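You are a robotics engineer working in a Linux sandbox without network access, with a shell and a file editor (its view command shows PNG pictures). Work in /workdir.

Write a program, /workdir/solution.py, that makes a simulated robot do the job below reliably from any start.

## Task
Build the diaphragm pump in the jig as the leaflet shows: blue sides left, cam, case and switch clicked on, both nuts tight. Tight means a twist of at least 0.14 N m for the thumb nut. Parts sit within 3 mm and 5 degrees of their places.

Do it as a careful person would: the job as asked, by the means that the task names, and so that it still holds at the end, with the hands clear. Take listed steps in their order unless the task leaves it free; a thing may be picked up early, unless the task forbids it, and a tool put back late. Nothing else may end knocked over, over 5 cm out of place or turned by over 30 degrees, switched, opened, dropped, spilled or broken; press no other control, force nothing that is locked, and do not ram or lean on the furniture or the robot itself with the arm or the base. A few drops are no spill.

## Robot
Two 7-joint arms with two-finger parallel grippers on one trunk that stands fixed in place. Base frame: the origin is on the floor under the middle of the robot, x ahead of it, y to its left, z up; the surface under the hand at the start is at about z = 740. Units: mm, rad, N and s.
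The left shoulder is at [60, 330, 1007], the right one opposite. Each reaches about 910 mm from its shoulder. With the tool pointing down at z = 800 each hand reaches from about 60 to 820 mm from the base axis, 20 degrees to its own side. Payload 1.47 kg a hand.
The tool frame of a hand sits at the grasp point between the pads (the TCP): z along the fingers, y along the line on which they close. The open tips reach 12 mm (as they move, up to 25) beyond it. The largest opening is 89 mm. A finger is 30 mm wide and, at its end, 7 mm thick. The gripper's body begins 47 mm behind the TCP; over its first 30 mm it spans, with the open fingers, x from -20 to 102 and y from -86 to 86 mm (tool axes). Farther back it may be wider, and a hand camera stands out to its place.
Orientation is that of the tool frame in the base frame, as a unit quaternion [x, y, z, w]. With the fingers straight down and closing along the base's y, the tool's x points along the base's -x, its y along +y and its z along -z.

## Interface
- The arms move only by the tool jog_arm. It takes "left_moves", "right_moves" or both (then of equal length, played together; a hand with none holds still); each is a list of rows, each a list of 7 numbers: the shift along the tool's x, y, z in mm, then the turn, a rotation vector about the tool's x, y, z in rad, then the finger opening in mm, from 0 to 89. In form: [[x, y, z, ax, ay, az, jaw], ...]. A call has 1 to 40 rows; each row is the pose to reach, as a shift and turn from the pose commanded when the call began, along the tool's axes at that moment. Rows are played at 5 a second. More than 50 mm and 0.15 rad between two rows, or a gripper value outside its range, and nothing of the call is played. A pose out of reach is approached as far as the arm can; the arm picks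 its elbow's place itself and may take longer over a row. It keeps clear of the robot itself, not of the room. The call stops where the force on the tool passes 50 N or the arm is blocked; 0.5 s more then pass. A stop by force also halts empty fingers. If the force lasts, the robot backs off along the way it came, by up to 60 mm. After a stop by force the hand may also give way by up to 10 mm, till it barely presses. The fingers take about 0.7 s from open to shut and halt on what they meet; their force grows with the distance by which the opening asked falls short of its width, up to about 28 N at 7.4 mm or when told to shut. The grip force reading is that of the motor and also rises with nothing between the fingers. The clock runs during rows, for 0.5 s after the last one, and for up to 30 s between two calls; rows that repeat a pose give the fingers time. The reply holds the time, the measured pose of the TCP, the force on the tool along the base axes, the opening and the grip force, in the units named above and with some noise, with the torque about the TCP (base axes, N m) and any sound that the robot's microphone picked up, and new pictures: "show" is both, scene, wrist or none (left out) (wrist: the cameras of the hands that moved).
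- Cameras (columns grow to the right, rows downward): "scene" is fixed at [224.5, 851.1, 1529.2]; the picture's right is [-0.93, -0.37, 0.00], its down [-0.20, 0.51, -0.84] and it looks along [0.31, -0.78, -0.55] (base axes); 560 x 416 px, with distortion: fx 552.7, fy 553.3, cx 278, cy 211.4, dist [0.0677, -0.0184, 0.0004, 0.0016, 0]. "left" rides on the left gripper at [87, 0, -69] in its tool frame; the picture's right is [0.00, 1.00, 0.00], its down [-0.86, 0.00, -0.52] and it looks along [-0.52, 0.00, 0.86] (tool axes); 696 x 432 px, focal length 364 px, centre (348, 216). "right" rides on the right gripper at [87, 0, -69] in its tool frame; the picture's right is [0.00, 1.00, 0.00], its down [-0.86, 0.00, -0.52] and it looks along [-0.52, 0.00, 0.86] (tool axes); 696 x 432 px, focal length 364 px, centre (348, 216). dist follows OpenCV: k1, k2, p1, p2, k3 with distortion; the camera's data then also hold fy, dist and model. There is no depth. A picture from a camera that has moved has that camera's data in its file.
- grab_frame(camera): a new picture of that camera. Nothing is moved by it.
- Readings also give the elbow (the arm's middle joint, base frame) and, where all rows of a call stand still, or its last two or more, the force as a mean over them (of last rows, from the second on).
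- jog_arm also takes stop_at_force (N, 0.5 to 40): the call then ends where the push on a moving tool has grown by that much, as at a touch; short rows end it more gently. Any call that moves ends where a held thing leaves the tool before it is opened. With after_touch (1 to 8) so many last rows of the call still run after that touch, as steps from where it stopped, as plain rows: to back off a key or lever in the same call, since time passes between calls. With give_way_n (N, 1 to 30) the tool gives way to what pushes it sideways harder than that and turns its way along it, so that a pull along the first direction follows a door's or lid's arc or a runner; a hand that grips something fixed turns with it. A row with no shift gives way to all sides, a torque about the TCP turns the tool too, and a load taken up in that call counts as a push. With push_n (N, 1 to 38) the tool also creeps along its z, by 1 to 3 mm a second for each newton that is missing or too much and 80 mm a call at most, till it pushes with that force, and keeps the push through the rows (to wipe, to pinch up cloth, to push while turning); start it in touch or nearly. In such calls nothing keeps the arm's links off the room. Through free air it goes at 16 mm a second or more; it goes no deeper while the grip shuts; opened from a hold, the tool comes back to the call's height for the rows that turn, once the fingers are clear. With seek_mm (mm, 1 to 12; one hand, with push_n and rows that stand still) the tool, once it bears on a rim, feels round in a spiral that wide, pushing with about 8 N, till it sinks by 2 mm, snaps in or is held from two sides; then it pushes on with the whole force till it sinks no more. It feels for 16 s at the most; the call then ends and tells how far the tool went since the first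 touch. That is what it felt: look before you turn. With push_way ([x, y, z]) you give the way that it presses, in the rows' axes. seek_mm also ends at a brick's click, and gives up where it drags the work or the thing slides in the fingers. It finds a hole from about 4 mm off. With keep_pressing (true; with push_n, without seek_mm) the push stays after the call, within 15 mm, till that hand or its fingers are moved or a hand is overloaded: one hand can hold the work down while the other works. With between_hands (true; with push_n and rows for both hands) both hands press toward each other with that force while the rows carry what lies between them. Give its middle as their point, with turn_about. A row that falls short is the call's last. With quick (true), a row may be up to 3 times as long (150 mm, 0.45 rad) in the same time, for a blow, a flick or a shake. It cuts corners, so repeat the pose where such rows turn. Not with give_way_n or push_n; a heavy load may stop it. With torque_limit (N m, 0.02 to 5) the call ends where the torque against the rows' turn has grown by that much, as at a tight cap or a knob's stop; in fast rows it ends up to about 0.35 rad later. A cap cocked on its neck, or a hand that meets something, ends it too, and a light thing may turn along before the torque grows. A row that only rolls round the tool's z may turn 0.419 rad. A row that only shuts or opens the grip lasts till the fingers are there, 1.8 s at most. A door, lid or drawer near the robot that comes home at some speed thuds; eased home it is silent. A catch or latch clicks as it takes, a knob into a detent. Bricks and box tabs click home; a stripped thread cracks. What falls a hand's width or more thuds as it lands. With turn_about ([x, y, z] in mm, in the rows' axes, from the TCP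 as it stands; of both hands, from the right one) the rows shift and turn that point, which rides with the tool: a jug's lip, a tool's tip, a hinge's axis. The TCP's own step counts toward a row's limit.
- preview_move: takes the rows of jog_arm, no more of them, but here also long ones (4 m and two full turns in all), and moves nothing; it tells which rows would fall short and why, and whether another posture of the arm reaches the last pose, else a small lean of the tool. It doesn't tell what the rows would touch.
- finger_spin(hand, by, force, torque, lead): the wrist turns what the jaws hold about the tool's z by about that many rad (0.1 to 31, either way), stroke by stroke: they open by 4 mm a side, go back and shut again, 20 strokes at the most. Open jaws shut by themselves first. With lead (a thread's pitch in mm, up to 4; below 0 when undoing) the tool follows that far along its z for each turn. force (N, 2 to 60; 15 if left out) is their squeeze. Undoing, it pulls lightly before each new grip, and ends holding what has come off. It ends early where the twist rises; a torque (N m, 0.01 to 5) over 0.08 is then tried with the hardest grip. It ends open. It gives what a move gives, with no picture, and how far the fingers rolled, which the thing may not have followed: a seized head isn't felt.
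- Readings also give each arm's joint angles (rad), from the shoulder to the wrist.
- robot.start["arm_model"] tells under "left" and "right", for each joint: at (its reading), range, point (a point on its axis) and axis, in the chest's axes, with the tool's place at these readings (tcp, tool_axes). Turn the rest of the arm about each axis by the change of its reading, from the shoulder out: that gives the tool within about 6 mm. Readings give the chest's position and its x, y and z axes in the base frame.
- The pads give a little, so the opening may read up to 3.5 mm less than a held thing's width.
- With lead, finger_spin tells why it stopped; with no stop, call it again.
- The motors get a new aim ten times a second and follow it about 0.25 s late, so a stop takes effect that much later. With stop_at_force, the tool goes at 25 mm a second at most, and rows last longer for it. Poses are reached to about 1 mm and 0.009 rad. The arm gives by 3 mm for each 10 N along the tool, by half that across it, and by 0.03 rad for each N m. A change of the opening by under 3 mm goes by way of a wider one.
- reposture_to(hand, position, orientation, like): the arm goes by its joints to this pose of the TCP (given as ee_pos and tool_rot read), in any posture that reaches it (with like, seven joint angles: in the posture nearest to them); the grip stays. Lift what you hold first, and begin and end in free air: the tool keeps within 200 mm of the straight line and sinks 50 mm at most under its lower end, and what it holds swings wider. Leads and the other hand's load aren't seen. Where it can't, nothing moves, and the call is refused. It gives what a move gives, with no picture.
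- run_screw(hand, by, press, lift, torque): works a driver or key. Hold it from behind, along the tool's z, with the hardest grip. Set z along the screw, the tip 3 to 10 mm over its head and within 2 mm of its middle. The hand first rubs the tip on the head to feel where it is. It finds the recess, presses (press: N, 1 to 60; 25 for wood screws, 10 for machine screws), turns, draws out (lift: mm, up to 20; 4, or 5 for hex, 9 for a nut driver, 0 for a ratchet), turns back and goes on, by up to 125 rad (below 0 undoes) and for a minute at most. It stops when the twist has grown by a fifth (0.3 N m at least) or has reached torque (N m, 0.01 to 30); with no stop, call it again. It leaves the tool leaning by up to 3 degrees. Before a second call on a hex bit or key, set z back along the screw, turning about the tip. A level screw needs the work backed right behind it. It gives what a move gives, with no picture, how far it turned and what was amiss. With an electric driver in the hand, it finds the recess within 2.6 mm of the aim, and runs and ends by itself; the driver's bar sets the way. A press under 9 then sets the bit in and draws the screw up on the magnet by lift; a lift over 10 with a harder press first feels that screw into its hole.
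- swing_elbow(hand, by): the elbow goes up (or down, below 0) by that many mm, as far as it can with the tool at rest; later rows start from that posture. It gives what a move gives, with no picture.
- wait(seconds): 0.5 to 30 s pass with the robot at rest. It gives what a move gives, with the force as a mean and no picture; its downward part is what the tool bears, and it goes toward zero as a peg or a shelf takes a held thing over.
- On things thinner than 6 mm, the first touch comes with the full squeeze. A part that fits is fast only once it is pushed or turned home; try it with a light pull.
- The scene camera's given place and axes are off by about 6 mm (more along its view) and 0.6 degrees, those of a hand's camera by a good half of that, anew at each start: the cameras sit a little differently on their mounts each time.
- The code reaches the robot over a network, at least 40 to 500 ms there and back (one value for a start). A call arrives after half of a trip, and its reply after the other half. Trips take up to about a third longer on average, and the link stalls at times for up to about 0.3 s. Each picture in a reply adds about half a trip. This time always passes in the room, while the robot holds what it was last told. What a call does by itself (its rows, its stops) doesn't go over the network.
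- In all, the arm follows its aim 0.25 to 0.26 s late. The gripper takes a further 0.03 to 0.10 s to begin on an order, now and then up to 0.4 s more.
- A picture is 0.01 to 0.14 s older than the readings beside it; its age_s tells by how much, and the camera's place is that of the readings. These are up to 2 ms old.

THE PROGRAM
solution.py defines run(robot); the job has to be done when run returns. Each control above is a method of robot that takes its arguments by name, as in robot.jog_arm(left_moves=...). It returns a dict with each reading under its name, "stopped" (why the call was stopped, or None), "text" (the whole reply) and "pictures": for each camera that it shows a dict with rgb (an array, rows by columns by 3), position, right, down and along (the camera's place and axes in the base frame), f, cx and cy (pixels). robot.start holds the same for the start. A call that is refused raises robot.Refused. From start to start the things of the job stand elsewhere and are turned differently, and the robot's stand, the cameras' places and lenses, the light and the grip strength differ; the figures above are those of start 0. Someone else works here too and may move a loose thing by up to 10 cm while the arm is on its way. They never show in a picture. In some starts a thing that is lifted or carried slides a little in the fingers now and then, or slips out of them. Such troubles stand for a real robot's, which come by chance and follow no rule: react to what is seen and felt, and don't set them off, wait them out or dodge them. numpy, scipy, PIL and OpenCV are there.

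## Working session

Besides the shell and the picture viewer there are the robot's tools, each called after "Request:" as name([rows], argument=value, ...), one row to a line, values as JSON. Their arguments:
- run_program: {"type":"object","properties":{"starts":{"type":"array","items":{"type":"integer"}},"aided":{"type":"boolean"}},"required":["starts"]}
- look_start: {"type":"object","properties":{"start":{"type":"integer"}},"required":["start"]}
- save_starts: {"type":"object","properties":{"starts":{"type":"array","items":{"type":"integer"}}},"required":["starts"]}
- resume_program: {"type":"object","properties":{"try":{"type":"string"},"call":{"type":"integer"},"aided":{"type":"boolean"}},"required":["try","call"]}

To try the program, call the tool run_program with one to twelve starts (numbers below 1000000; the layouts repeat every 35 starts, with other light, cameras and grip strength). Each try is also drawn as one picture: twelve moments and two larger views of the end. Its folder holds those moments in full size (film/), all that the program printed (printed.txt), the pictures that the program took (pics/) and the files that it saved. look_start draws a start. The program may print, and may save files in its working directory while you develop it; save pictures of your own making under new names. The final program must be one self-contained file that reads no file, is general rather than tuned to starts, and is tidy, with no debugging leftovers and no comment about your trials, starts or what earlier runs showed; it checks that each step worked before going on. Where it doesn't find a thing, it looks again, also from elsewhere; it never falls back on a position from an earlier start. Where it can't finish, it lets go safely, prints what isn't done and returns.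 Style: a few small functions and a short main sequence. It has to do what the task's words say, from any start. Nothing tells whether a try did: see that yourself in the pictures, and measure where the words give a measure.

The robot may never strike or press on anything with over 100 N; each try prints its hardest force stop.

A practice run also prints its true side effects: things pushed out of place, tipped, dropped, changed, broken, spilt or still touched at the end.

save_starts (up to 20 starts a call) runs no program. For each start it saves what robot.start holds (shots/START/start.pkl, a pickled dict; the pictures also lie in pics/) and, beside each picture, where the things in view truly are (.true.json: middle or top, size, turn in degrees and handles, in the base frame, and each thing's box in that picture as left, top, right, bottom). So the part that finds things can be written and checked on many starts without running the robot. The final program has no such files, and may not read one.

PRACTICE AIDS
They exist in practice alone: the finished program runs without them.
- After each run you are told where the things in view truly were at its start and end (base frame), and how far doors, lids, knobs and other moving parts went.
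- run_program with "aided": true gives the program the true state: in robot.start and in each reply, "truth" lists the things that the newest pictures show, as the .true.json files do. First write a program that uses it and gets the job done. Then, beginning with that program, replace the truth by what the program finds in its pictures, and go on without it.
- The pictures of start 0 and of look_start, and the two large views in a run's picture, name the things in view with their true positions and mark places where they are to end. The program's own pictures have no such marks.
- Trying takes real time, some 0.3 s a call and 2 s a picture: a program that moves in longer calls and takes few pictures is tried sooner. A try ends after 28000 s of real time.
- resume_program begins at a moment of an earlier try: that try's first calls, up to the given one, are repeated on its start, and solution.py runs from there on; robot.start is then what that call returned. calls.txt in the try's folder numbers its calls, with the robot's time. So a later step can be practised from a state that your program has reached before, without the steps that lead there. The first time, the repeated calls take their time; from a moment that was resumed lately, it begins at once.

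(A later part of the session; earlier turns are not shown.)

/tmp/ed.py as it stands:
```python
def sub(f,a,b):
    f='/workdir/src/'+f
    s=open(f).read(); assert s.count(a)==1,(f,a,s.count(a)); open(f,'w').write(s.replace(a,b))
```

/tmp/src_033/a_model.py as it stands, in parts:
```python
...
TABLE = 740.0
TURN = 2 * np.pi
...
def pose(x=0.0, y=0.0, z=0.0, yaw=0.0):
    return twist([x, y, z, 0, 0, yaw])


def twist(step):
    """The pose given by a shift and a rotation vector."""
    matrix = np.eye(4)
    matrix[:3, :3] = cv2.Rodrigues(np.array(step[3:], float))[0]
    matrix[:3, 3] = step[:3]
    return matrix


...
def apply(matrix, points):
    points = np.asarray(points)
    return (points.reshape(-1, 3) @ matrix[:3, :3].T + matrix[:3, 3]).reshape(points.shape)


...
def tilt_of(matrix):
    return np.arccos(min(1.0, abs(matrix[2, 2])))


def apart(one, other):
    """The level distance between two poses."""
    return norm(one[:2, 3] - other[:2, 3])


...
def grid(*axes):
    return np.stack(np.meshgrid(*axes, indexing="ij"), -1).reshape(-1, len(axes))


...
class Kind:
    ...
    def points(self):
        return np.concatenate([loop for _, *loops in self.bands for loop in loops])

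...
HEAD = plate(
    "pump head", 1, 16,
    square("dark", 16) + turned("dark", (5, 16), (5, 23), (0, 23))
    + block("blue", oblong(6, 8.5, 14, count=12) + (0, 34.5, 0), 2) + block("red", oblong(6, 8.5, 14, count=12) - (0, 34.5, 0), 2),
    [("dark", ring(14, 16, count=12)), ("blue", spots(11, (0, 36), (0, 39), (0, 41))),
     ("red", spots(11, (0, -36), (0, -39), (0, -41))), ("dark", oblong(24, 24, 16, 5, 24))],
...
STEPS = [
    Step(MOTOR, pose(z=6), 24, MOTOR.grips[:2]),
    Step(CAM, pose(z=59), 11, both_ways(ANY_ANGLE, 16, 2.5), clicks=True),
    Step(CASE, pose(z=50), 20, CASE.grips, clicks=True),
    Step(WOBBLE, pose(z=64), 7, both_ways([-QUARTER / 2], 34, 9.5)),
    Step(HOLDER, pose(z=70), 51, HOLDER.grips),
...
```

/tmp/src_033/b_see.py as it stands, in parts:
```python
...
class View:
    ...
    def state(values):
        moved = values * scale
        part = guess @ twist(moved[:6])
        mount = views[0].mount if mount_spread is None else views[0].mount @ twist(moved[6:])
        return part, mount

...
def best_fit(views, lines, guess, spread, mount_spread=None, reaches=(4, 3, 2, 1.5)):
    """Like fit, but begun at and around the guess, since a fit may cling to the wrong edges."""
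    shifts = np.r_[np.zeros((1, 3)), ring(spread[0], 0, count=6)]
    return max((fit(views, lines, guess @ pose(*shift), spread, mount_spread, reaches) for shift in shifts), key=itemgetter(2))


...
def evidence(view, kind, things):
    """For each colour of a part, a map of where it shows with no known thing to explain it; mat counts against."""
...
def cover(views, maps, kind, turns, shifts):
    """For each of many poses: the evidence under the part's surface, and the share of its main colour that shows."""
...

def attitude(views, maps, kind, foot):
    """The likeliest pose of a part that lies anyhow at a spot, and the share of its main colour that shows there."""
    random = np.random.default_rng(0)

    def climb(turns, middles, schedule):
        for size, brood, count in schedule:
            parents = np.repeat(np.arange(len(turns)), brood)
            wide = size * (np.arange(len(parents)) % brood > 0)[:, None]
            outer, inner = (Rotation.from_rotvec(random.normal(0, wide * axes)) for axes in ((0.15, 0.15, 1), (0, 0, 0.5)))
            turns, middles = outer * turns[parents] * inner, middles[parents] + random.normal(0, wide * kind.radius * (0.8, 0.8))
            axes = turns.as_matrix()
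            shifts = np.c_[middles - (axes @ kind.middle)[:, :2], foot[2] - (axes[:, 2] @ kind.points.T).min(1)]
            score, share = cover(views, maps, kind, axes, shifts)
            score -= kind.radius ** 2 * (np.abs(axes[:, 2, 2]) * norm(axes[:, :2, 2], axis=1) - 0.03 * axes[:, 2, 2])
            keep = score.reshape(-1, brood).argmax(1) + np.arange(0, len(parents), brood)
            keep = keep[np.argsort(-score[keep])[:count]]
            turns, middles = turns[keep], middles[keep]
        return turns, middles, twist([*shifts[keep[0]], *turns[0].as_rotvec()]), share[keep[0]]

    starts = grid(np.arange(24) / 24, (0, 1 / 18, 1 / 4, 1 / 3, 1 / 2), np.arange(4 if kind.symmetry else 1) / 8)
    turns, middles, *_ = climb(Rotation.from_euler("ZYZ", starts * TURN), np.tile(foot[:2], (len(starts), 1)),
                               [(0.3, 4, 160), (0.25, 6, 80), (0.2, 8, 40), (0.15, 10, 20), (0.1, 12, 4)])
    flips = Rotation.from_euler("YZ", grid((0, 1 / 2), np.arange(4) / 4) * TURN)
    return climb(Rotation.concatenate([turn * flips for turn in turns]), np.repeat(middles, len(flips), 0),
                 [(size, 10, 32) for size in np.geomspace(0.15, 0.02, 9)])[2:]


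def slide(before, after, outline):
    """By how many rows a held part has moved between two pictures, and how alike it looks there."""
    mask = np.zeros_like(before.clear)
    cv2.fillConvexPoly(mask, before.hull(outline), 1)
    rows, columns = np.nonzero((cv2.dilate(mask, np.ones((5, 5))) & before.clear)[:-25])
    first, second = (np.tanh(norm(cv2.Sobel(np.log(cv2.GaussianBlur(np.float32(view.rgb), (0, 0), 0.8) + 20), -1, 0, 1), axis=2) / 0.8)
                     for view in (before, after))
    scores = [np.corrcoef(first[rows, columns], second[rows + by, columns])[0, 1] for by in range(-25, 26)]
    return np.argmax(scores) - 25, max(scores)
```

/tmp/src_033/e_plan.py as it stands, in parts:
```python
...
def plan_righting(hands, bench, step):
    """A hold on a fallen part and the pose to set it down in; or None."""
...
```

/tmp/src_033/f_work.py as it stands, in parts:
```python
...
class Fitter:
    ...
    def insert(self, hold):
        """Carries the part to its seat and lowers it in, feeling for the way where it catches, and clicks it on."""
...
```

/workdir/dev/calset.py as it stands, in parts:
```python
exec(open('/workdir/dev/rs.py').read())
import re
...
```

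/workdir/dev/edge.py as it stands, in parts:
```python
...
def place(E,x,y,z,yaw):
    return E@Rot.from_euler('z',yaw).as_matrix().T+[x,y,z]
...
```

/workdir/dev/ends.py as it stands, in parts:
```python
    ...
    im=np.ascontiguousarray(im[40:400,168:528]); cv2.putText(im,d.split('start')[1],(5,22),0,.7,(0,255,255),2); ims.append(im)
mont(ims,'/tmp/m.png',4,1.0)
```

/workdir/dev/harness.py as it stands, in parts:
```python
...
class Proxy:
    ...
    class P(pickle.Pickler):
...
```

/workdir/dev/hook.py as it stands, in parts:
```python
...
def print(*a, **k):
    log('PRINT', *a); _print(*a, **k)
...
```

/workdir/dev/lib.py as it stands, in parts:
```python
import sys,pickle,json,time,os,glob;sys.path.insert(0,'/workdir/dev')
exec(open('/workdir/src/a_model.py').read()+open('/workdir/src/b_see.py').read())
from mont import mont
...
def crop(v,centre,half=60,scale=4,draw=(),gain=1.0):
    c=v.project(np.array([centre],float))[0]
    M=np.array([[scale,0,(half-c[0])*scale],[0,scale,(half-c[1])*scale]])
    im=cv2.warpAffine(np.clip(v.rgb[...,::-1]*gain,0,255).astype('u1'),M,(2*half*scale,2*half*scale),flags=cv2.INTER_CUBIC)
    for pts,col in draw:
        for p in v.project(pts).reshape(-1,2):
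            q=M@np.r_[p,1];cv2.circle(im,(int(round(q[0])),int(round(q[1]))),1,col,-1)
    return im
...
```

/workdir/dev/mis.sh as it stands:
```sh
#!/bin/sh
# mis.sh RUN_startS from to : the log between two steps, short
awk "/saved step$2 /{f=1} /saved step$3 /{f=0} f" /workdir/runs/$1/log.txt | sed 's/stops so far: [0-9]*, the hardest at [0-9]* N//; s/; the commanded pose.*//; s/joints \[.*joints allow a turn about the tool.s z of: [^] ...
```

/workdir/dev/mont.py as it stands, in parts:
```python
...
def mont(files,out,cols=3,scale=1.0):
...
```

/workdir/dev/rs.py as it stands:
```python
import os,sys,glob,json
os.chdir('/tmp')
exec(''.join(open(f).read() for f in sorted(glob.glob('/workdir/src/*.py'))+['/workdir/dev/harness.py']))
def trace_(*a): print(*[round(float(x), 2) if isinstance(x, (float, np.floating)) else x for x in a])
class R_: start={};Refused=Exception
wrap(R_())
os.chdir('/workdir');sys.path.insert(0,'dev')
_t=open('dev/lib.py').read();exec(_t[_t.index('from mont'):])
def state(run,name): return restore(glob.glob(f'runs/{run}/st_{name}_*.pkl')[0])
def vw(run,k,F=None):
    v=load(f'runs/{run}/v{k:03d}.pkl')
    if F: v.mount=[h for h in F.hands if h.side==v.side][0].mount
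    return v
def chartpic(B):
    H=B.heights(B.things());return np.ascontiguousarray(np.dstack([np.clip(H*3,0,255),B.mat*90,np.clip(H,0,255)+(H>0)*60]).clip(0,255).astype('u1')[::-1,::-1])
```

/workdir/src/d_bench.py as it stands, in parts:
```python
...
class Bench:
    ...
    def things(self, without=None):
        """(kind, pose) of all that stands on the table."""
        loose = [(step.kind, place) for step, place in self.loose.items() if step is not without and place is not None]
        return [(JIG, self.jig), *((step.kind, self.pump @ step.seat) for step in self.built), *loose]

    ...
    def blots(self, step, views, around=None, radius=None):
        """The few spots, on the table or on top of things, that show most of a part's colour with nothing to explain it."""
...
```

```bash
cd /workdir; export OMP_NUM_THREADS=1 OPENBLAS_NUM_THREADS=1; sh dev/mis.sh 034_start43 4 5 200 | head -24; grep -n "view" runs/034_start43/log.txt | awk '$NF>=300' | head -40 | tr '\n' ';'; cat > /tmp/t1.py <<'E'
exec(open('/workdir/dev/rs.py').read())
import inspect
src=open('/workdir/src/b_see.py').read()
a=src[src.index('def attitude'):src.index('def slide')]
F=state('034_start47','step8');B=F.bench;st=STEPS[8];B.loose[st]=None
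V=[vw('034_start47',k) for k in (140,141,142,143)]
for w in (1,0.3,0):
    exec(a.replace('score -= kind.radius ** 2 * (np.abs(axes[:, 2, 2]) * norm(axes[:, :2, 2], axis=1)',f'score -= kind.radius ** 2 * ({w}*np.abs(axes[:, 2, 2]) * norm(axes[:, :2, 2], axis=1)'))
    t=time.time();P,sh=attitude(V,[evidence(v,HEAD,B.things()) for v in V],HEAD,np.array([576,26,740.]))
    print(w,apply(P,(0,0,11.5)),np.degrees(np.arccos(P[2,2])),P[:3,2],sh,time.time()-t)
    B.loose[st]=P;B.standing.discard(st)
    h=plan_righting(F.hands,B,st);print(h and (h.hand.side,h.cost,h.width,tilt_of(h.place@h.tool),h.goal[:3,3]));B.loose[st]=None
mont([cv2.resize(crop(v,(571,29,769),110,3,[(apply(P,HEAD.points),(0,255,255))]),(400,400)) for v in V],'/tmp/m.png',4)
E
python /tmp/t1.py
```

```text
== saved step4 at call 362
[362] plan diaphragm holder left [535.28 128.8   -0.53] roll 1.44 lean 0.0 cost 0.61 goal False
[365] hover [ 0.66 -0.41 -0.01 -0.   -0.   -0.  ] [0.9, 0.9]
[371] taken [ 0.05 -0.44 -0.16 -0.   -0.    0.  ] 0.85 52.2
FORCED DROP at [646.1 127.9 897.7] row 8 of 14
TRAVEL FAILED left goal [660.55 126.18 892.26] roll 1.894633882647788 tilt 0.005179006923621764 at [646.6 128.1 898. ] 1.8512669665755288 0.004471355026468535 
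PRINT Mishap: the left hand was stopped on its way.
   TRUTH {'name': 'diaphragm holder', 'centre': [606.0, 143.0, 762.0], 'size': [52.0, 52.0, 14.0], 'yaw': -96.0, 'tilt': 39, 'foot_top_z': [740.0, 783.0]}
[380] blot [598. 128. 740.] 0.15
[392] blot [592. 132. 740.] 0.13
[392] study fallen [610.96 142.81 749.09] [-0.3   0.06  0.95] 0.07
[392] plan diaphragm holder left [610.96 142.81  -3.09] roll 0.13 lean 0.3 cost 7.8 goal (array([400.01, 105.16, 740.  ]), np.float64(1.0))
   #400 t902 jog_arm left {} pos [421.1 109.1 983.9] F [-0.6  0.7 -0.4] T [ 0.02  0.02 -0.02] w 48.0 g 0.1 | heard: thud stopped in row 38 (left hand): the held thing left the tool
TRAVEL FAILED left goal [404.87 103.52 786.97] roll 3.396828089075267 tilt 0.006777394640115238 at [421.1 109.1 983.9] 3.1267721310064807 0.03207759405134314  heard: thud stopped in row 38 (left hand)
PRINT Mishap: the left hand was stopped on its way.
[406] blot [436. 102. 740.] 0.18
[418] study upright [451.44 109.92 739.45   0.    -0.     2.26] 0.79
[418] plan diaphragm holder left [451.44 109.92  -0.88] roll 1.2 lean 0.0 cost 0.67 goal False
[422] hover [ 0.06 -0.67 -0.    0.   -0.   -0.  ] [0.85, 0.85]
[428] taken [ 0.02 -0.26 -0.01  0.   -0.    0.  ] 0.82 52.0
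[431] carried 0 0.94 52.0
   #434 t976 jog_arm left {'stop_at_force': 4} pos [661.2 123.8 836.2] F [-1.   0.2  1.6] T [-0.04  0.    0.02] w 52.0 g 28.5 | stopped in row 15 (left hand): the force on the tool changed by as much 
[442] inspect [ 0.96  0.25 -0.76  1.1   0.75 -0.82] 0.75
== done diaphragm holder, cpu 19
161:   view 71 left call 308;162:   view 72 left call 311;167:   view 73 left call 315;171:   view 74 left call 320;173:   view 75 left call 323;178:   view 76 left call 333;179:   view 77 left call 336;185:   view 78 left call 339;189:   view 79 left call 346;191:   view 80 left call 349;196:   view 81 left call 359;197:   view 82 left call 362;203:   view 83 left call 365;207:   view 84 left call 371;213:   view 85 left call 377;214:   view 86 left call 380;216:   view 87 left call 383;217:   view 88 left call 386;218:   view 89 left call 389;219:   view 90 left call 392;228:   view 91 left call 403;229:   view 92 left call 406;231:   view 93 left call 409;232:   view 94 left call 412;233:   view 95 left call 415;234:   view 96 left call 418;237:   view 97 left call 422;241:   view 98 left call 428;243:   view 99 left call 431;248:   view 100 left call 439;249:   view 101 left call 442;255:   view 102 right call 446;259:   view 103 right call 455;263:   view 104 left call 464;267:   view 105 left call 472;269:   view 106 left call 475;276:   view 107 left call 481;281:   view 108 left call 488;282:   view 109 left call 491;288:   view 110 left call 494;1 [586.36  20.   751.71] 0.35318014082836935 [ 0.01 -0.    1.  ] 0.3748320764674093 4.07776665687561
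None
0.3 [583.76  21.42 755.02] 6.03690107367947 [0.05 0.09 0.99] 0.41563305876904805 3.8083322048187256
('right', np.float64(38.15809262186688), 53, np.float64(0.3000000000000005), array([ 369.19, -124.43,  743.58]))
0 [582.31  22.28 756.85] 9.300115605277927 [-0.14  0.07  0.99] 0.430293270543134 3.9462523460388184
('right', np.float64(34.91699476075267), 54, np.float64(0.3000000000000001), array([ 369.49, -125.93,  745.51]))
```

View /tmp/m.png

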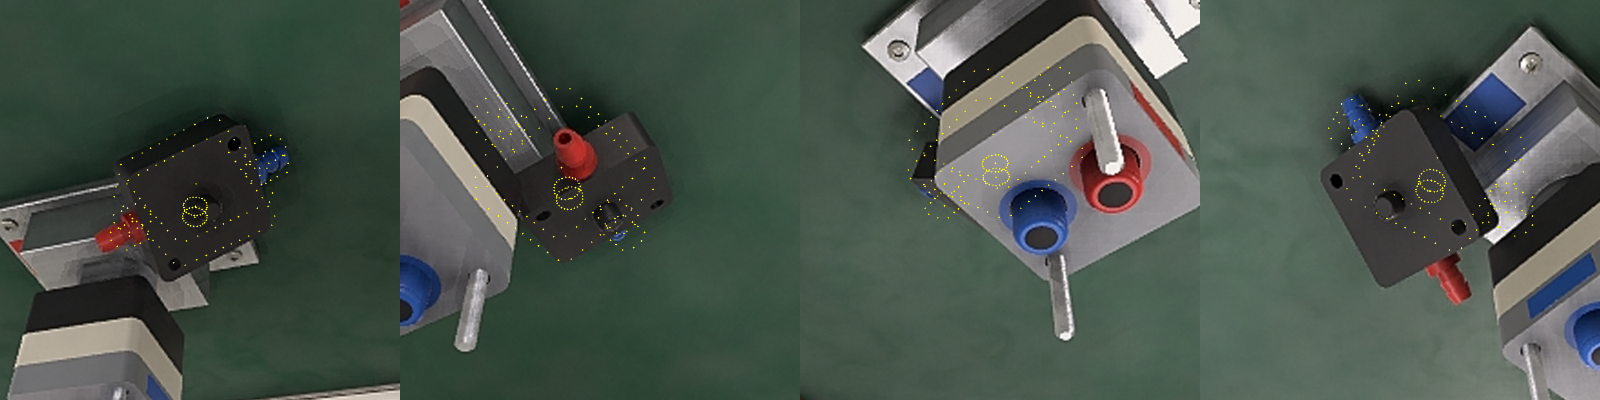

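```bash
cd /workdir; export OMP_NUM_THREADS=1 OPENBLAS_NUM_THREADS=1; cat > /tmp/t2.py <<'E'
exec(open('/workdir/dev/rs.py').read())
def attitude2(views, maps, kind, foot, w=0.0):
    random = np.random.default_rng(0)
    def climb(turns, middles, schedule):
        for size, brood, count in schedule:
            parents = np.repeat(np.arange(len(turns)), brood)
            wide = size * (np.arange(len(parents)) % brood > 0)[:, None]
            outer, inner = (Rotation.from_rotvec(random.normal(0, wide * axes)) for axes in ((0.7, 0.7, 1), (0, 0, 0.5)))
            turns, middles = outer * turns[parents] * inner, middles[parents] + random.normal(0, wide * kind.radius * (0.7, 0.7, 0.7))
            axes = turns.as_matrix()
            shifts = middles - axes @ kind.middle
            shifts[:, 2] = np.maximum(shifts[:, 2], TABLE - (axes[:, 2] @ kind.points.T).min(1))
            middles = shifts + axes @ kind.middle
            score, share = cover(views, maps, kind, axes, shifts)
            keep = score.reshape(-1, brood).argmax(1) + np.arange(0, len(parents), brood)
            keep = keep[np.argsort(-score[keep])[:count]]
            turns, middles = turns[keep], middles[keep]
        return turns, middles, twist([*shifts[keep[0]], *turns[0].as_rotvec()]), share[keep[0]], score[keep[0]]
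    starts = grid(np.arange(24) / 24, (0, 1 / 18, 1 / 4, 1 / 3, 1 / 2), np.arange(4 if kind.symmetry else 1) / 8)
    turns, middles, *_ = climb(Rotation.from_euler("ZYZ", starts * TURN), np.tile(foot+(0,0,20), (len(starts), 1)),
                               [(0.3, 4, 160), (0.25, 6, 80), (0.2, 8, 40), (0.15, 10, 20), (0.1, 12, 4)])
    flips = Rotation.from_euler("YZ", grid((0, 1 / 2), np.arange(4) / 4) * TURN)
    return climb(Rotation.concatenate([turn * flips for turn in turns]), np.repeat(middles, len(flips), 0),
                 [(size, 10, 32) for size in np.geomspace(0.15, 0.02, 9)])[2:]
ims=[]
for run,k,ks,foot,c in (('034_start47',8,(140,141,142,143),(576,26,740.),(571,29,769)),('034_start43',4,(87,88,89,90),(592,132,740.),(606,143,762)),('034_start53',4,(80,81),(600,-70,810.),(592,-65,845))):
    F=state(run,f'step{k}');B=F.bench;st=STEPS[k];B.loose[st]=None;kind=st.kind
    V=[vw(run,j) for j in ks];maps=[evidence(v,kind,B.things()) for v in V]
    P0,sh0=attitude(V,maps,kind,np.array(foot));print('old',apply(P0,kind.middle),sh0,cover(V,maps,kind,P0[None,:3,:3],P0[None,:3,3]))
    t=time.time();P,sh,sc=attitude2(V,maps,kind,np.array(foot))
    print(run,apply(P,kind.middle),np.degrees(np.arccos(P[2,2])),P[:3,2],sh,sc,time.time()-t)
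    P2,_,met=best_fit(V,kind.edges,P,[3,3,3,.1,.1,.1],reaches=(12,8,6,4,3,2,1.5));print('  fit',apply(P2,kind.middle),np.degrees(np.arccos(P2[2,2])),met)
    B.loose[st]=P;B.standing.discard(st)
    h=plan_righting(F.hands,B,st);print('  ',h and (h.hand.side,h.cost,h.width,tilt_of(h.place@h.tool),h.goal[:3,3]));B.loose[st]=None
    ims+=[cv2.resize(crop(v,c,110,3,[(apply(P,kind.points),(0,255,255))]),(330,330)) for v in V]
mont(ims,'/tmp/m.png',4)
E
python /tmp/t2.py
```

```text
old [586.34  20.01 748.21] 0.3748320764674093 (array([1293.09]), array([0.37]))
034_start47 [573.31  26.31 765.61] 28.9432294746092 [-0.06  0.48  0.88] 0.5963497179044629 2019.3065517939665 2.8826260566711426
  fit [571.84  26.78 766.09] 35.63007889727099 0.7083333333333334
   ('right', np.float64(6.889718203116313), 63, np.float64(0.19999999999999946), array([369.98,  75.27, 740.  ]))
old [608.88 143.23 755.76] 0.0733683280604303 (array([1917.13]), array([0.07]))
034_start43 [607.38 142.66 762.11] 38.40556294172189 [-0.62  0.07  0.78] 0.18071448675548574 2334.0280623853055 3.039661169052124
  fit [606.57 142.66 761.03] 38.131323149540044 0.6854838709677419
   ('left', np.float64(7.166965647594458), 54, np.float64(0.2000000000000006), array([380.01, -34.84, 740.  ]))
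old [599.72 -59.52 844.07] 0.2968430668163014 (array([394.29]), array([0.3]))
034_start53 [593.55 -66.23 840.26] 54.15864899999547 [-0.39 -0.71  0.59] 0.2873923297370653 672.694232929987 1.889327049255371
  fit [591.79 -64.87 843.62] 55.89493989064449 0.8709677419354839
   ('right', np.float64(29.328100566881158), 44, np.float64(0.0), array([ 391.64, -120.04,  762.57]))
```

View /tmp/m.png

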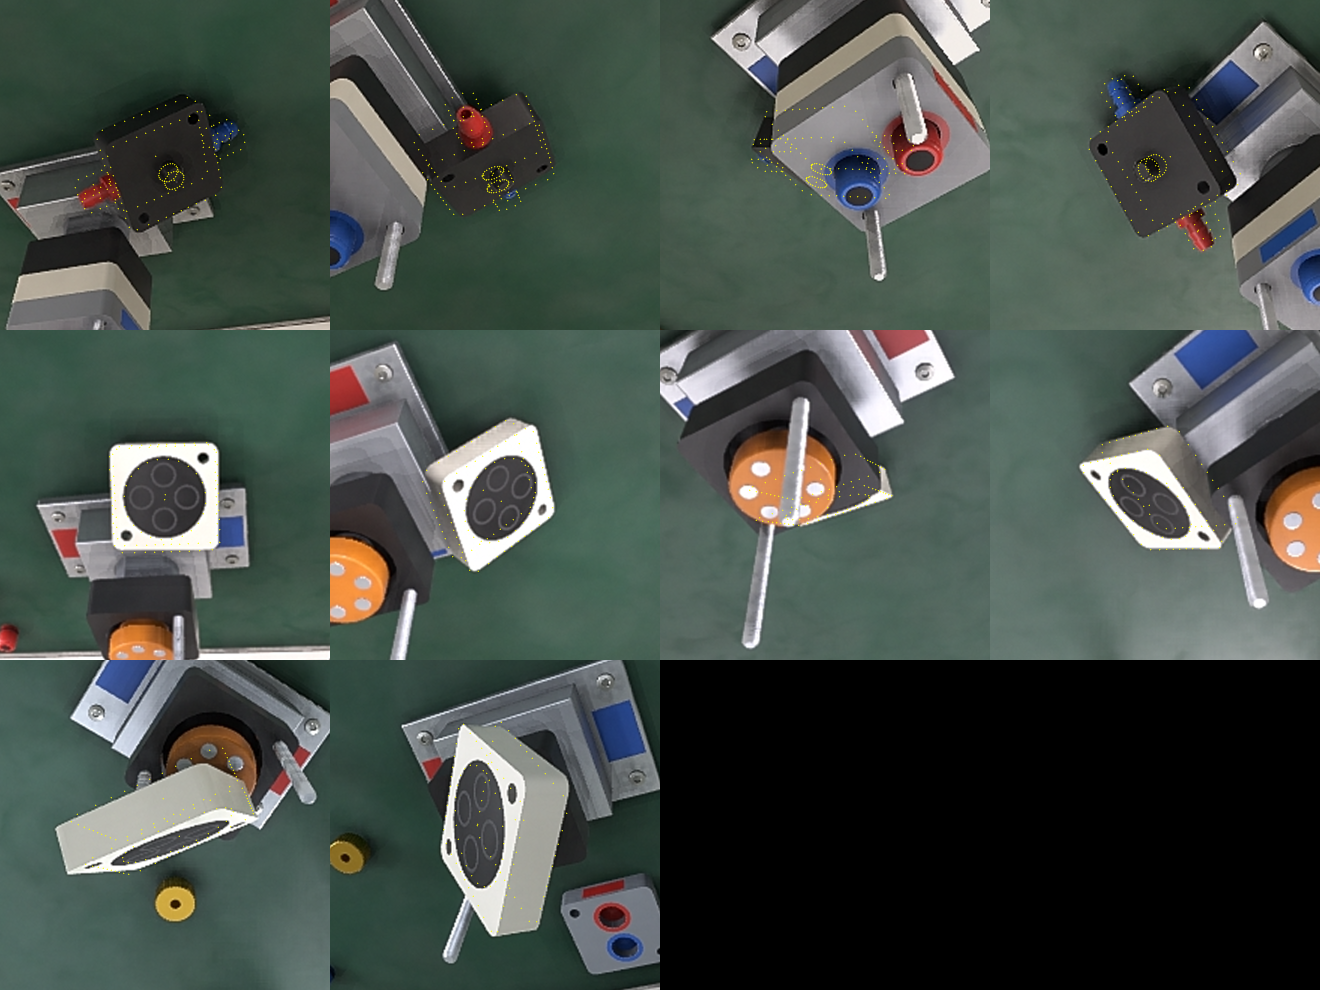

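```bash
cd /workdir; export OMP_NUM_THREADS=1 OPENBLAS_NUM_THREADS=1; cat > /tmp/e1.py <<'E'
import sys;sys.path.insert(0,'/tmp')
from ed import sub
s=open('/workdir/src/b_see.py').read()
a=s[s.index('def attitude'):s.index('def slide')]
sub('b_see.py',a,'''def attitude(views, maps, kind, foot, propped=False):
    """The likeliest pose of a part that lies anyhow at a spot, the evidence for it, and the share of its main colour that shows.

    The part is taken to rest on a level face, unless it may be propped on other things at any height and slant.
    """
    random, sway = np.random.default_rng(0), 0.7 if propped else 0.15

    def climb(turns, middles, schedule):
        for size, brood, count in schedule:
            parents = np.repeat(np.arange(len(turns)), brood)
            wide = size * (np.arange(len(parents)) % brood > 0)[:, None]
            outer, inner = (Rotation.from_rotvec(random.normal(0, wide * axes)) for axes in ((sway, sway, 1), (0, 0, 0.5)))
            turns, middles = outer * turns[parents] * inner, middles[parents] + random.normal(0, wide * kind.radius * (0.8, 0.8, 0.8))
            axes = turns.as_matrix()
            depths = -(axes[:, 2] @ (kind.points - kind.middle).T).min(1)
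            middles[:, 2] = np.maximum(middles[:, 2], TABLE + depths) if propped else foot[2] + depths
            shifts = middles - axes @ kind.middle
            score, share = cover(views, maps, kind, axes, shifts)
            slant = 0 if propped else np.abs(axes[:, 2, 2]) * norm(axes[:, :2, 2], axis=1)
            score -= kind.radius ** 2 * (slant - 0.03 * axes[:, 2, 2])
            keep = score.reshape(-1, brood).argmax(1) + np.arange(0, len(parents), brood)
            keep = keep[np.argsort(-score[keep])[:count]]
            turns, middles = turns[keep], middles[keep]
        return turns, middles, twist([*shifts[keep[0]], *turns[0].as_rotvec()]), score[keep[0]], share[keep[0]]

    starts = grid(np.arange(24) / 24, (0, 1 / 18, 1 / 4, 1 / 3, 1 / 2), np.arange(4 if kind.symmetry else 1) / 8)
    turns, middles, *_ = climb(Rotation.from_euler("ZYZ", starts * TURN), np.tile(foot + (0, 0, kind.radius / 2), (len(starts), 1)),
                               [(0.3, 4, 160), (0.25, 6, 80), (0.2, 8, 40), (0.15, 10, 20), (0.1, 12, 4)])
    flips = Rotation.from_euler("YZ", grid((0, 1 / 2), np.arange(4) / 4) * TURN)
    return climb(Rotation.concatenate([turn * flips for turn in turns]), np.repeat(middles, len(flips), 0),
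                 [(size, 10, 32) for size in np.geomspace(0.15, 0.02, 9)])[2:]


''')
E
python /tmp/e1.py
cat > /tmp/c.py <<'E'
exec(open('/workdir/dev/drops.py').read())
def tl(P): return np.degrees(np.arccos(np.clip(P[2,2],-1,1)))
def trace_(*a): pass
for i,r in enumerate(D):
    if i%2!=int(sys.argv[1]): continue
    F=state(r['run'],f"drop{r['step']}");B=F.bench;st=STEPS[r['step']];k=st.kind;B.standing=set();B.dead_ends=[];B.loose[st]=None
    V=[vw(r['run'],j) for j in r['views']][1:];c=np.array(r['last']['centre'])
    bl=B.blots(st,V,pose(*c[:2],TABLE),50)
    if not bl: print(i,'noblot');continue
    gap=min(apart(bl[0],p)-kk.radius-k.radius for kk,p in B.things(st))
    maps=[evidence(v,k,B.things()) for v in V];out=[]
    for pr in (False,True):
        P,sc,sh=attitude(V,maps,k,bl[0][:3,3],pr);e=apply(P,(0,0,k.points[:,2].max()/2))-c
        out.append((sc,f"t{tl(P):4.0f} e{norm(e[:2]):4.1f} z{e[2]:5.1f} sh{sh:5.2f}"))
    print(f"{i:2d} {k.name[:6]:6s} {r['last']['tilt']:3d} z{c[2]:.0f} gap{gap:4.0f} | {out[0][1]} | {out[1][1]} | x{out[1][0]/out[0][0]:.2f} d{(out[1][0]-out[0][0])/k.radius**2:.2f}",flush=True)
E
(python /tmp/c.py 0 > /tmp/c0.txt 2>&1 &  python /tmp/c.py 1 > /tmp/c1.txt 2>&1; wait); cat /tmp/c0.txt /tmp/c1.txt | sort -n
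```

```text
 0 thumb    0 z747 gap  65 | t   1 e 0.5 z  0.1 sh 0.87 | t  16 e 0.6 z  1.3 sh 0.86 | x1.02 d0.06
 1 diaphr   0 z747 gap  97 | t   1 e 0.3 z  0.4 sh 0.50 | t   2 e 0.6 z  1.4 sh 0.49 | x1.00 d0.01
 2 cam      0 z745 gap  28 | t   1 e 1.0 z  0.6 sh 0.78 | t  12 e 0.8 z  2.2 sh 0.86 | x1.05 d0.17
 3 motor   90 z758 gap  94 | t  90 e 1.0 z  0.0 sh 0.38 | t  90 e 0.5 z  0.1 sh 0.38 | x0.99 d-0.05
 4 crank   95 z764 gap  39 | t  90 e 1.5 z  1.9 sh 0.66 | t  94 e 0.7 z  1.6 sh 0.70 | x1.04 d0.06
 5 wobble   0 z748 gap  56 | t   0 e 0.2 z  0.5 sh 0.87 | t   2 e 0.3 z  0.9 sh 0.86 | x1.00 d0.01
 6 blue i  90 z747 gap  39 | t  90 e 0.4 z  0.0 sh 0.90 | t  90 e 0.3 z  0.3 sh 0.90 | x1.00 d-0.01
 7 pressu   0 z753 gap  48 | t   3 e 0.2 z  1.0 sh 0.81 | t   3 e 0.2 z  1.1 sh 0.81 | x1.01 d0.03
 8 valve    0 z746 gap  49 | t   1 e 0.8 z  0.7 sh 0.66 | t   4 e 0.5 z  2.1 sh 0.63 | x0.96 d-0.08
 9 thumb  180 z747 gap  18 | t 180 e 0.1 z  0.0 sh 0.84 | t 173 e 0.5 z  1.2 sh 0.85 | x0.99 d-0.03
10 red ou  90 z747 gap  57 | t  91 e 0.3 z  0.1 sh 0.96 | t  94 e 0.1 z  0.5 sh 0.96 | x1.00 d0.03
11 red ou  90 z747 gap  55 | t  91 e 0.6 z  0.1 sh 0.72 | t  90 e 0.5 z  0.3 sh 0.72 | x1.00 d0.00
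12 motor   90 z758 gap  54 | t  90 e 0.6 z -0.0 sh 0.30 | t  91 e 0.7 z  0.4 sh 0.29 | x0.98 d-0.06
13 cam    180 z746 gap  87 | t   1 e 0.2 z -0.3 sh 0.74 | t   8 e 0.2 z  0.5 sh 0.77 | x1.02 d0.04
14 crank    0 z775 gap  66 | t   0 e 1.2 z  0.7 sh 0.61 | t   1 e 0.6 z  0.9 sh 0.60 | x0.98 d-0.04
15 thumb   90 z751 gap  25 | t  92 e 0.4 z  0.0 sh 0.77 | t  92 e 0.3 z  0.1 sh 0.77 | x1.02 d0.04
16 wobble 180 z748 gap  21 | t 180 e 0.7 z  0.6 sh 0.99 | t 179 e 0.6 z  0.9 sh 0.99 | x1.00 d0.01
17 noblot
18 noblot
19 noblot
20 thumb  180 z747 gap  22 | t 180 e 0.8 z  0.0 sh 0.79 | t 177 e 0.9 z  0.6 sh 0.80 | x1.00 d0.00
21 red ou  90 z747 gap  75 | t  91 e 0.5 z  0.1 sh 0.94 | t  92 e 0.6 z  0.2 sh 0.94 | x1.00 d0.01
22 pump h   0 z751 gap  85 | t   0 e 1.6 z  0.6 sh 0.85 | t   5 e 1.9 z  2.8 sh 0.80 | x0.95 d-0.09
23 blue i  90 z747 gap  25 | t  93 e 0.3 z  0.4 sh 0.86 | t  95 e 0.5 z  0.6 sh 0.86 | x1.01 d0.02
24 pressu  90 z751 gap   2 | t  90 e 0.4 z -0.1 sh 0.80 | t  90 e 0.4 z  0.1 sh 0.80 | x1.00 d-0.01
25 valve    0 z746 gap -11 | t   1 e 0.5 z  0.4 sh 0.63 | t   5 e 0.2 z  2.2 sh 0.60 | x0.98 d-0.04
26 motor   90 z758 gap  61 | t  90 e 1.0 z  0.2 sh 0.53 | t  92 e 1.2 z  0.7 sh 0.53 | x0.99 d-0.06
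27 cam      0 z745 gap  47 | t   1 e 0.7 z  0.6 sh 0.77 | t  13 e 0.8 z  2.2 sh 0.84 | x1.04 d0.11
28 thumb    0 z747 gap  42 | t   1 e 0.1 z  0.1 sh 0.84 | t  29 e 1.3 z  1.8 sh 0.86 | x1.02 d0.06
29 wobble   0 z748 gap  25 | t   0 e 0.5 z  0.6 sh 0.86 | t   2 e 0.6 z  1.0 sh 0.86 | x1.00 d0.00
30 crank   95 z764 gap  93 | t  92 e 3.1 z  1.6 sh 0.58 | t  96 e 1.2 z  1.2 sh 0.63 | x1.06 d0.09
31 diaphr   0 z747 gap  41 | t   0 e 0.7 z  0.3 sh 0.55 | t   2 e 0.2 z  0.9 sh 0.53 | x1.00 d-0.00
32 red ou  90 z747 gap  -4 | t  90 e 0.2 z  0.0 sh 0.41 | t  89 e 0.3 z  0.2 sh 0.40 | x0.98 d-0.05
33 crank  123 z761 gap  90 | t 119 e 1.9 z  1.4 sh 0.70 | t 119 e 2.3 z  2.1 sh 0.70 | x1.41 d0.42
34 thumb    0 z747 gap  74 | t   0 e 0.5 z  0.0 sh 0.83 | t  30 e 0.5 z  2.1 sh 0.86 | x1.03 d0.08
35 cam     90 z747 gap  50 | t  90 e 0.3 z  1.0 sh 0.76 | t  84 e 0.7 z  1.5 sh 0.79 | x1.01 d0.02
36 thumb  180 z747 gap  42 | t 179 e 0.7 z  0.1 sh 0.81 | t 180 e 0.6 z  0.4 sh 0.80 | x0.99 d-0.04
37 pressu  90 z751 gap  12 | t  90 e 0.6 z -0.1 sh 0.82 | t  90 e 0.6 z  0.0 sh 0.81 | x0.99 d-0.03
38 blue i   0 z748 gap  78 | t   0 e 0.4 z  0.0 sh 0.76 | t   2 e 0.4 z  0.3 sh 0.79 | x1.01 d0.03
39 pump h   0 z751 gap  38 | t   1 e 2.0 z  0.9 sh 0.84 | t   6 e 2.2 z  3.2 sh 0.78 | x0.95 d-0.10
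40 diaphr 159 z758 gap -30 | t 180 e 3.6 z-10.8 sh 0.88 | t 170 e 1.5 z -3.1 sh 0.90 | x1.03 d0.06
41 pump h   0 z751 gap  53 | t   0 e 1.8 z  0.6 sh 0.80 | t   4 e 1.3 z  2.6 sh 0.80 | x1.00 d-0.01
42 red ou  90 z747 gap  36 | t  91 e 0.3 z  0.0 sh 0.91 | t  89 e 0.4 z  0.2 sh 0.92 | x1.00 d0.00
43 cam      0 z745 gap  41 | t   0 e 0.6 z  0.5 sh 0.79 | t   9 e 0.3 z  1.7 sh 0.85 | x1.02 d0.08
44 valve   19 z754 gap -28 | t   5 e 2.8 z -5.3 sh 0.59 | t   7 e 1.6 z -2.7 sh 0.62 | x1.09 d0.18
45 pressu  90 z751 gap 146 | t  90 e 0.5 z  0.0 sh 0.83 | t  88 e 0.4 z  0.4 sh 0.83 | x1.00 d0.01
46 wobble   0 z748 gap  64 | t   2 e 0.6 z  1.0 sh 0.67 | t   2 e 0.5 z  2.3 sh 0.68 | x1.02 d0.06
47 crank   95 z764 gap   6 | t  90 e 2.2 z  1.9 sh 0.72 | t  92 e 2.2 z  1.8 sh 0.67 | x1.03 d0.03
48 cam    180 z746 gap  33 | t   2 e 0.7 z -0.3 sh 0.78 | t  10 e 0.9 z  1.0 sh 0.83 | x1.03 d0.08
49 pump h   0 z751 gap  93 | t   1 e 0.1 z  0.8 sh 0.85 | t   3 e 0.4 z  2.1 sh 0.80 | x0.95 d-0.10
50 red ou  90 z747 gap  27 | t  91 e 0.6 z  0.1 sh 0.90 | t  90 e 0.5 z  0.0 sh 0.90 | x1.00 d0.02
51 thumb    0 z747 gap  49 | t 178 e 1.1 z  0.3 sh 0.77 | t  30 e 1.5 z  1.8 sh 0.80 | x1.06 d0.18
52 blue i  90 z747 gap  44 | t  94 e 0.4 z  0.5 sh 0.80 | t  96 e 0.4 z  0.8 sh 0.83 | x1.02 d0.09
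53 wobble 180 z748 gap  12 | t 180 e 0.3 z  0.6 sh 1.00 | t 177 e 0.1 z  1.6 sh 1.00 | x1.00 d0.01
54 pressu  90 z751 gap  17 | t  90 e 0.5 z -0.0 sh 0.82 | t  90 e 0.4 z  0.0 sh 0.82 | x1.00 d-0.01
55 diaphr   0 z747 gap  75 | t   1 e 0.6 z  0.4 sh 0.53 | t   2 e 0.2 z  1.0 sh 0.52 | x1.00 d0.02
56 valve    0 z746 gap  22 | t   1 e 0.2 z  0.5 sh 0.64 | t   1 e 0.9 z  0.6 sh 0.57 | x0.94 d-0.13
57 motor   90 z758 gap  23 | t  90 e 2.1 z -2.1 sh 0.40 | t  90 e 0.4 z -0.0 sh 0.41 | x0.98 d-0.06
58 diaphr   0 z747 gap  82 | t   1 e 0.9 z  0.5 sh 0.53 | t   2 e 0.3 z  1.2 sh 0.52 | x1.00 d-0.01
59 thumb  180 z747 gap  74 | t 179 e 0.9 z  0.1 sh 0.82 | t 175 e 0.8 z  0.9 sh 0.81 | x1.00 d0.01
60 motor   90 z755 gap  15 | t  89 e 0.7 z  3.3 sh 0.52 | t  90 e 0.6 z  3.0 sh 0.51 | x1.01 d0.06
61 pump h   0 z751 gap 101 | t   1 e 1.5 z  0.8 sh 0.83 | t   4 e 0.5 z  3.0 sh 0.78 | x0.95 d-0.09
62 crank    0 z775 gap  83 | t   1 e 0.2 z  0.8 sh 0.64 | t   0 e 0.4 z  1.3 sh 0.63 | x0.99 d-0.02
63 cam      0 z745 gap  36 | t   1 e 0.4 z  0.6 sh 0.84 | t   6 e 0.6 z  1.3 sh 0.86 | x1.00 d-0.01
64 wobble   0 z748 gap  68 | t   2 e 0.8 z  0.9 sh 0.24 | t   1 e 1.0 z  0.8 sh 0.24 | x1.02 d0.03
65 pressu   0 z753 gap  39 | t   1 e 0.2 z  0.6 sh 0.80 | t   1 e 0.1 z  0.7 sh 0.80 | x0.99 d-0.03
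66 blue i  90 z747 gap  31 | t  90 e 0.3 z  0.0 sh 0.86 | t  89 e 0.3 z  0.1 sh 0.86 | x1.00 d-0.01
67 valve   30 z760 gap -26 | t   1 e 5.0 z-13.7 sh 0.64 | t  12 e 3.2 z -6.1 sh 0.63 | x1.00 d-0.00
68 pressu  90 z751 gap  35 | t  90 e 0.5 z -0.1 sh 0.81 | t  90 e 0.8 z  0.1 sh 0.80 | x0.99 d-0.04
69 thumb  180 z747 gap  64 | t 180 e 0.3 z  0.1 sh 0.81 | t 177 e 1.1 z  0.6 sh 0.80 | x0.99 d-0.04
70 diaphr   0 z747 gap  76 | t   0 e 0.6 z  0.1 sh 0.53 | t   3 e 0.5 z  1.8 sh 0.52 | x1.00 d-0.01
71 thumb   90 z751 gap  53 | t  91 e 0.5 z -0.1 sh 0.94 | t  91 e 0.4 z -0.2 sh 0.94 | x1.00 d0.01
72 valve    0 z746 gap  62 | t   1 e 1.7 z  0.5 sh 0.64 | t   2 e 1.0 z  1.8 sh 0.63 | x1.00 d-0.01
73 red ou   0 z748 gap  34 | t   2 e 0.5 z  0.2 sh 0.89 | t   1 e 0.5 z  0.3 sh 0.88 | x1.00 d0.00
74 motor   90 z758 gap 114 | t  90 e 2.0 z  0.0 sh 0.52 | t  92 e 1.0 z  0.6 sh 0.50 | x0.97 d-0.13
75 pump h   0 z751 gap   8 | t   0 e 1.0 z  0.6 sh 0.89 | t   3 e 1.2 z  2.0 sh 0.87 | x0.97 d-0.05
76 blue i   0 z748 gap  25 | t   0 e 0.5 z  0.0 sh 0.63 | t   3 e 0.5 z  0.4 sh 0.67 | x1.01 d0.06
77 crank   95 z764 gap   3 | t  91 e 2.1 z  1.8 sh 0.85 | t  94 e 0.8 z  1.1 sh 0.83 | x1.02 d0.03
78 cam      0 z745 gap  21 | t   1 e 0.6 z  0.6 sh 0.82 | t   4 e 0.5 z  1.1 sh 0.83 | x1.01 d0.02
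79 wobble   0 z748 gap  12 | t   0 e 0.4 z  0.6 sh 0.87 | t   1 e 0.3 z  0.7 sh 0.86 | x1.00 d-0.01
```

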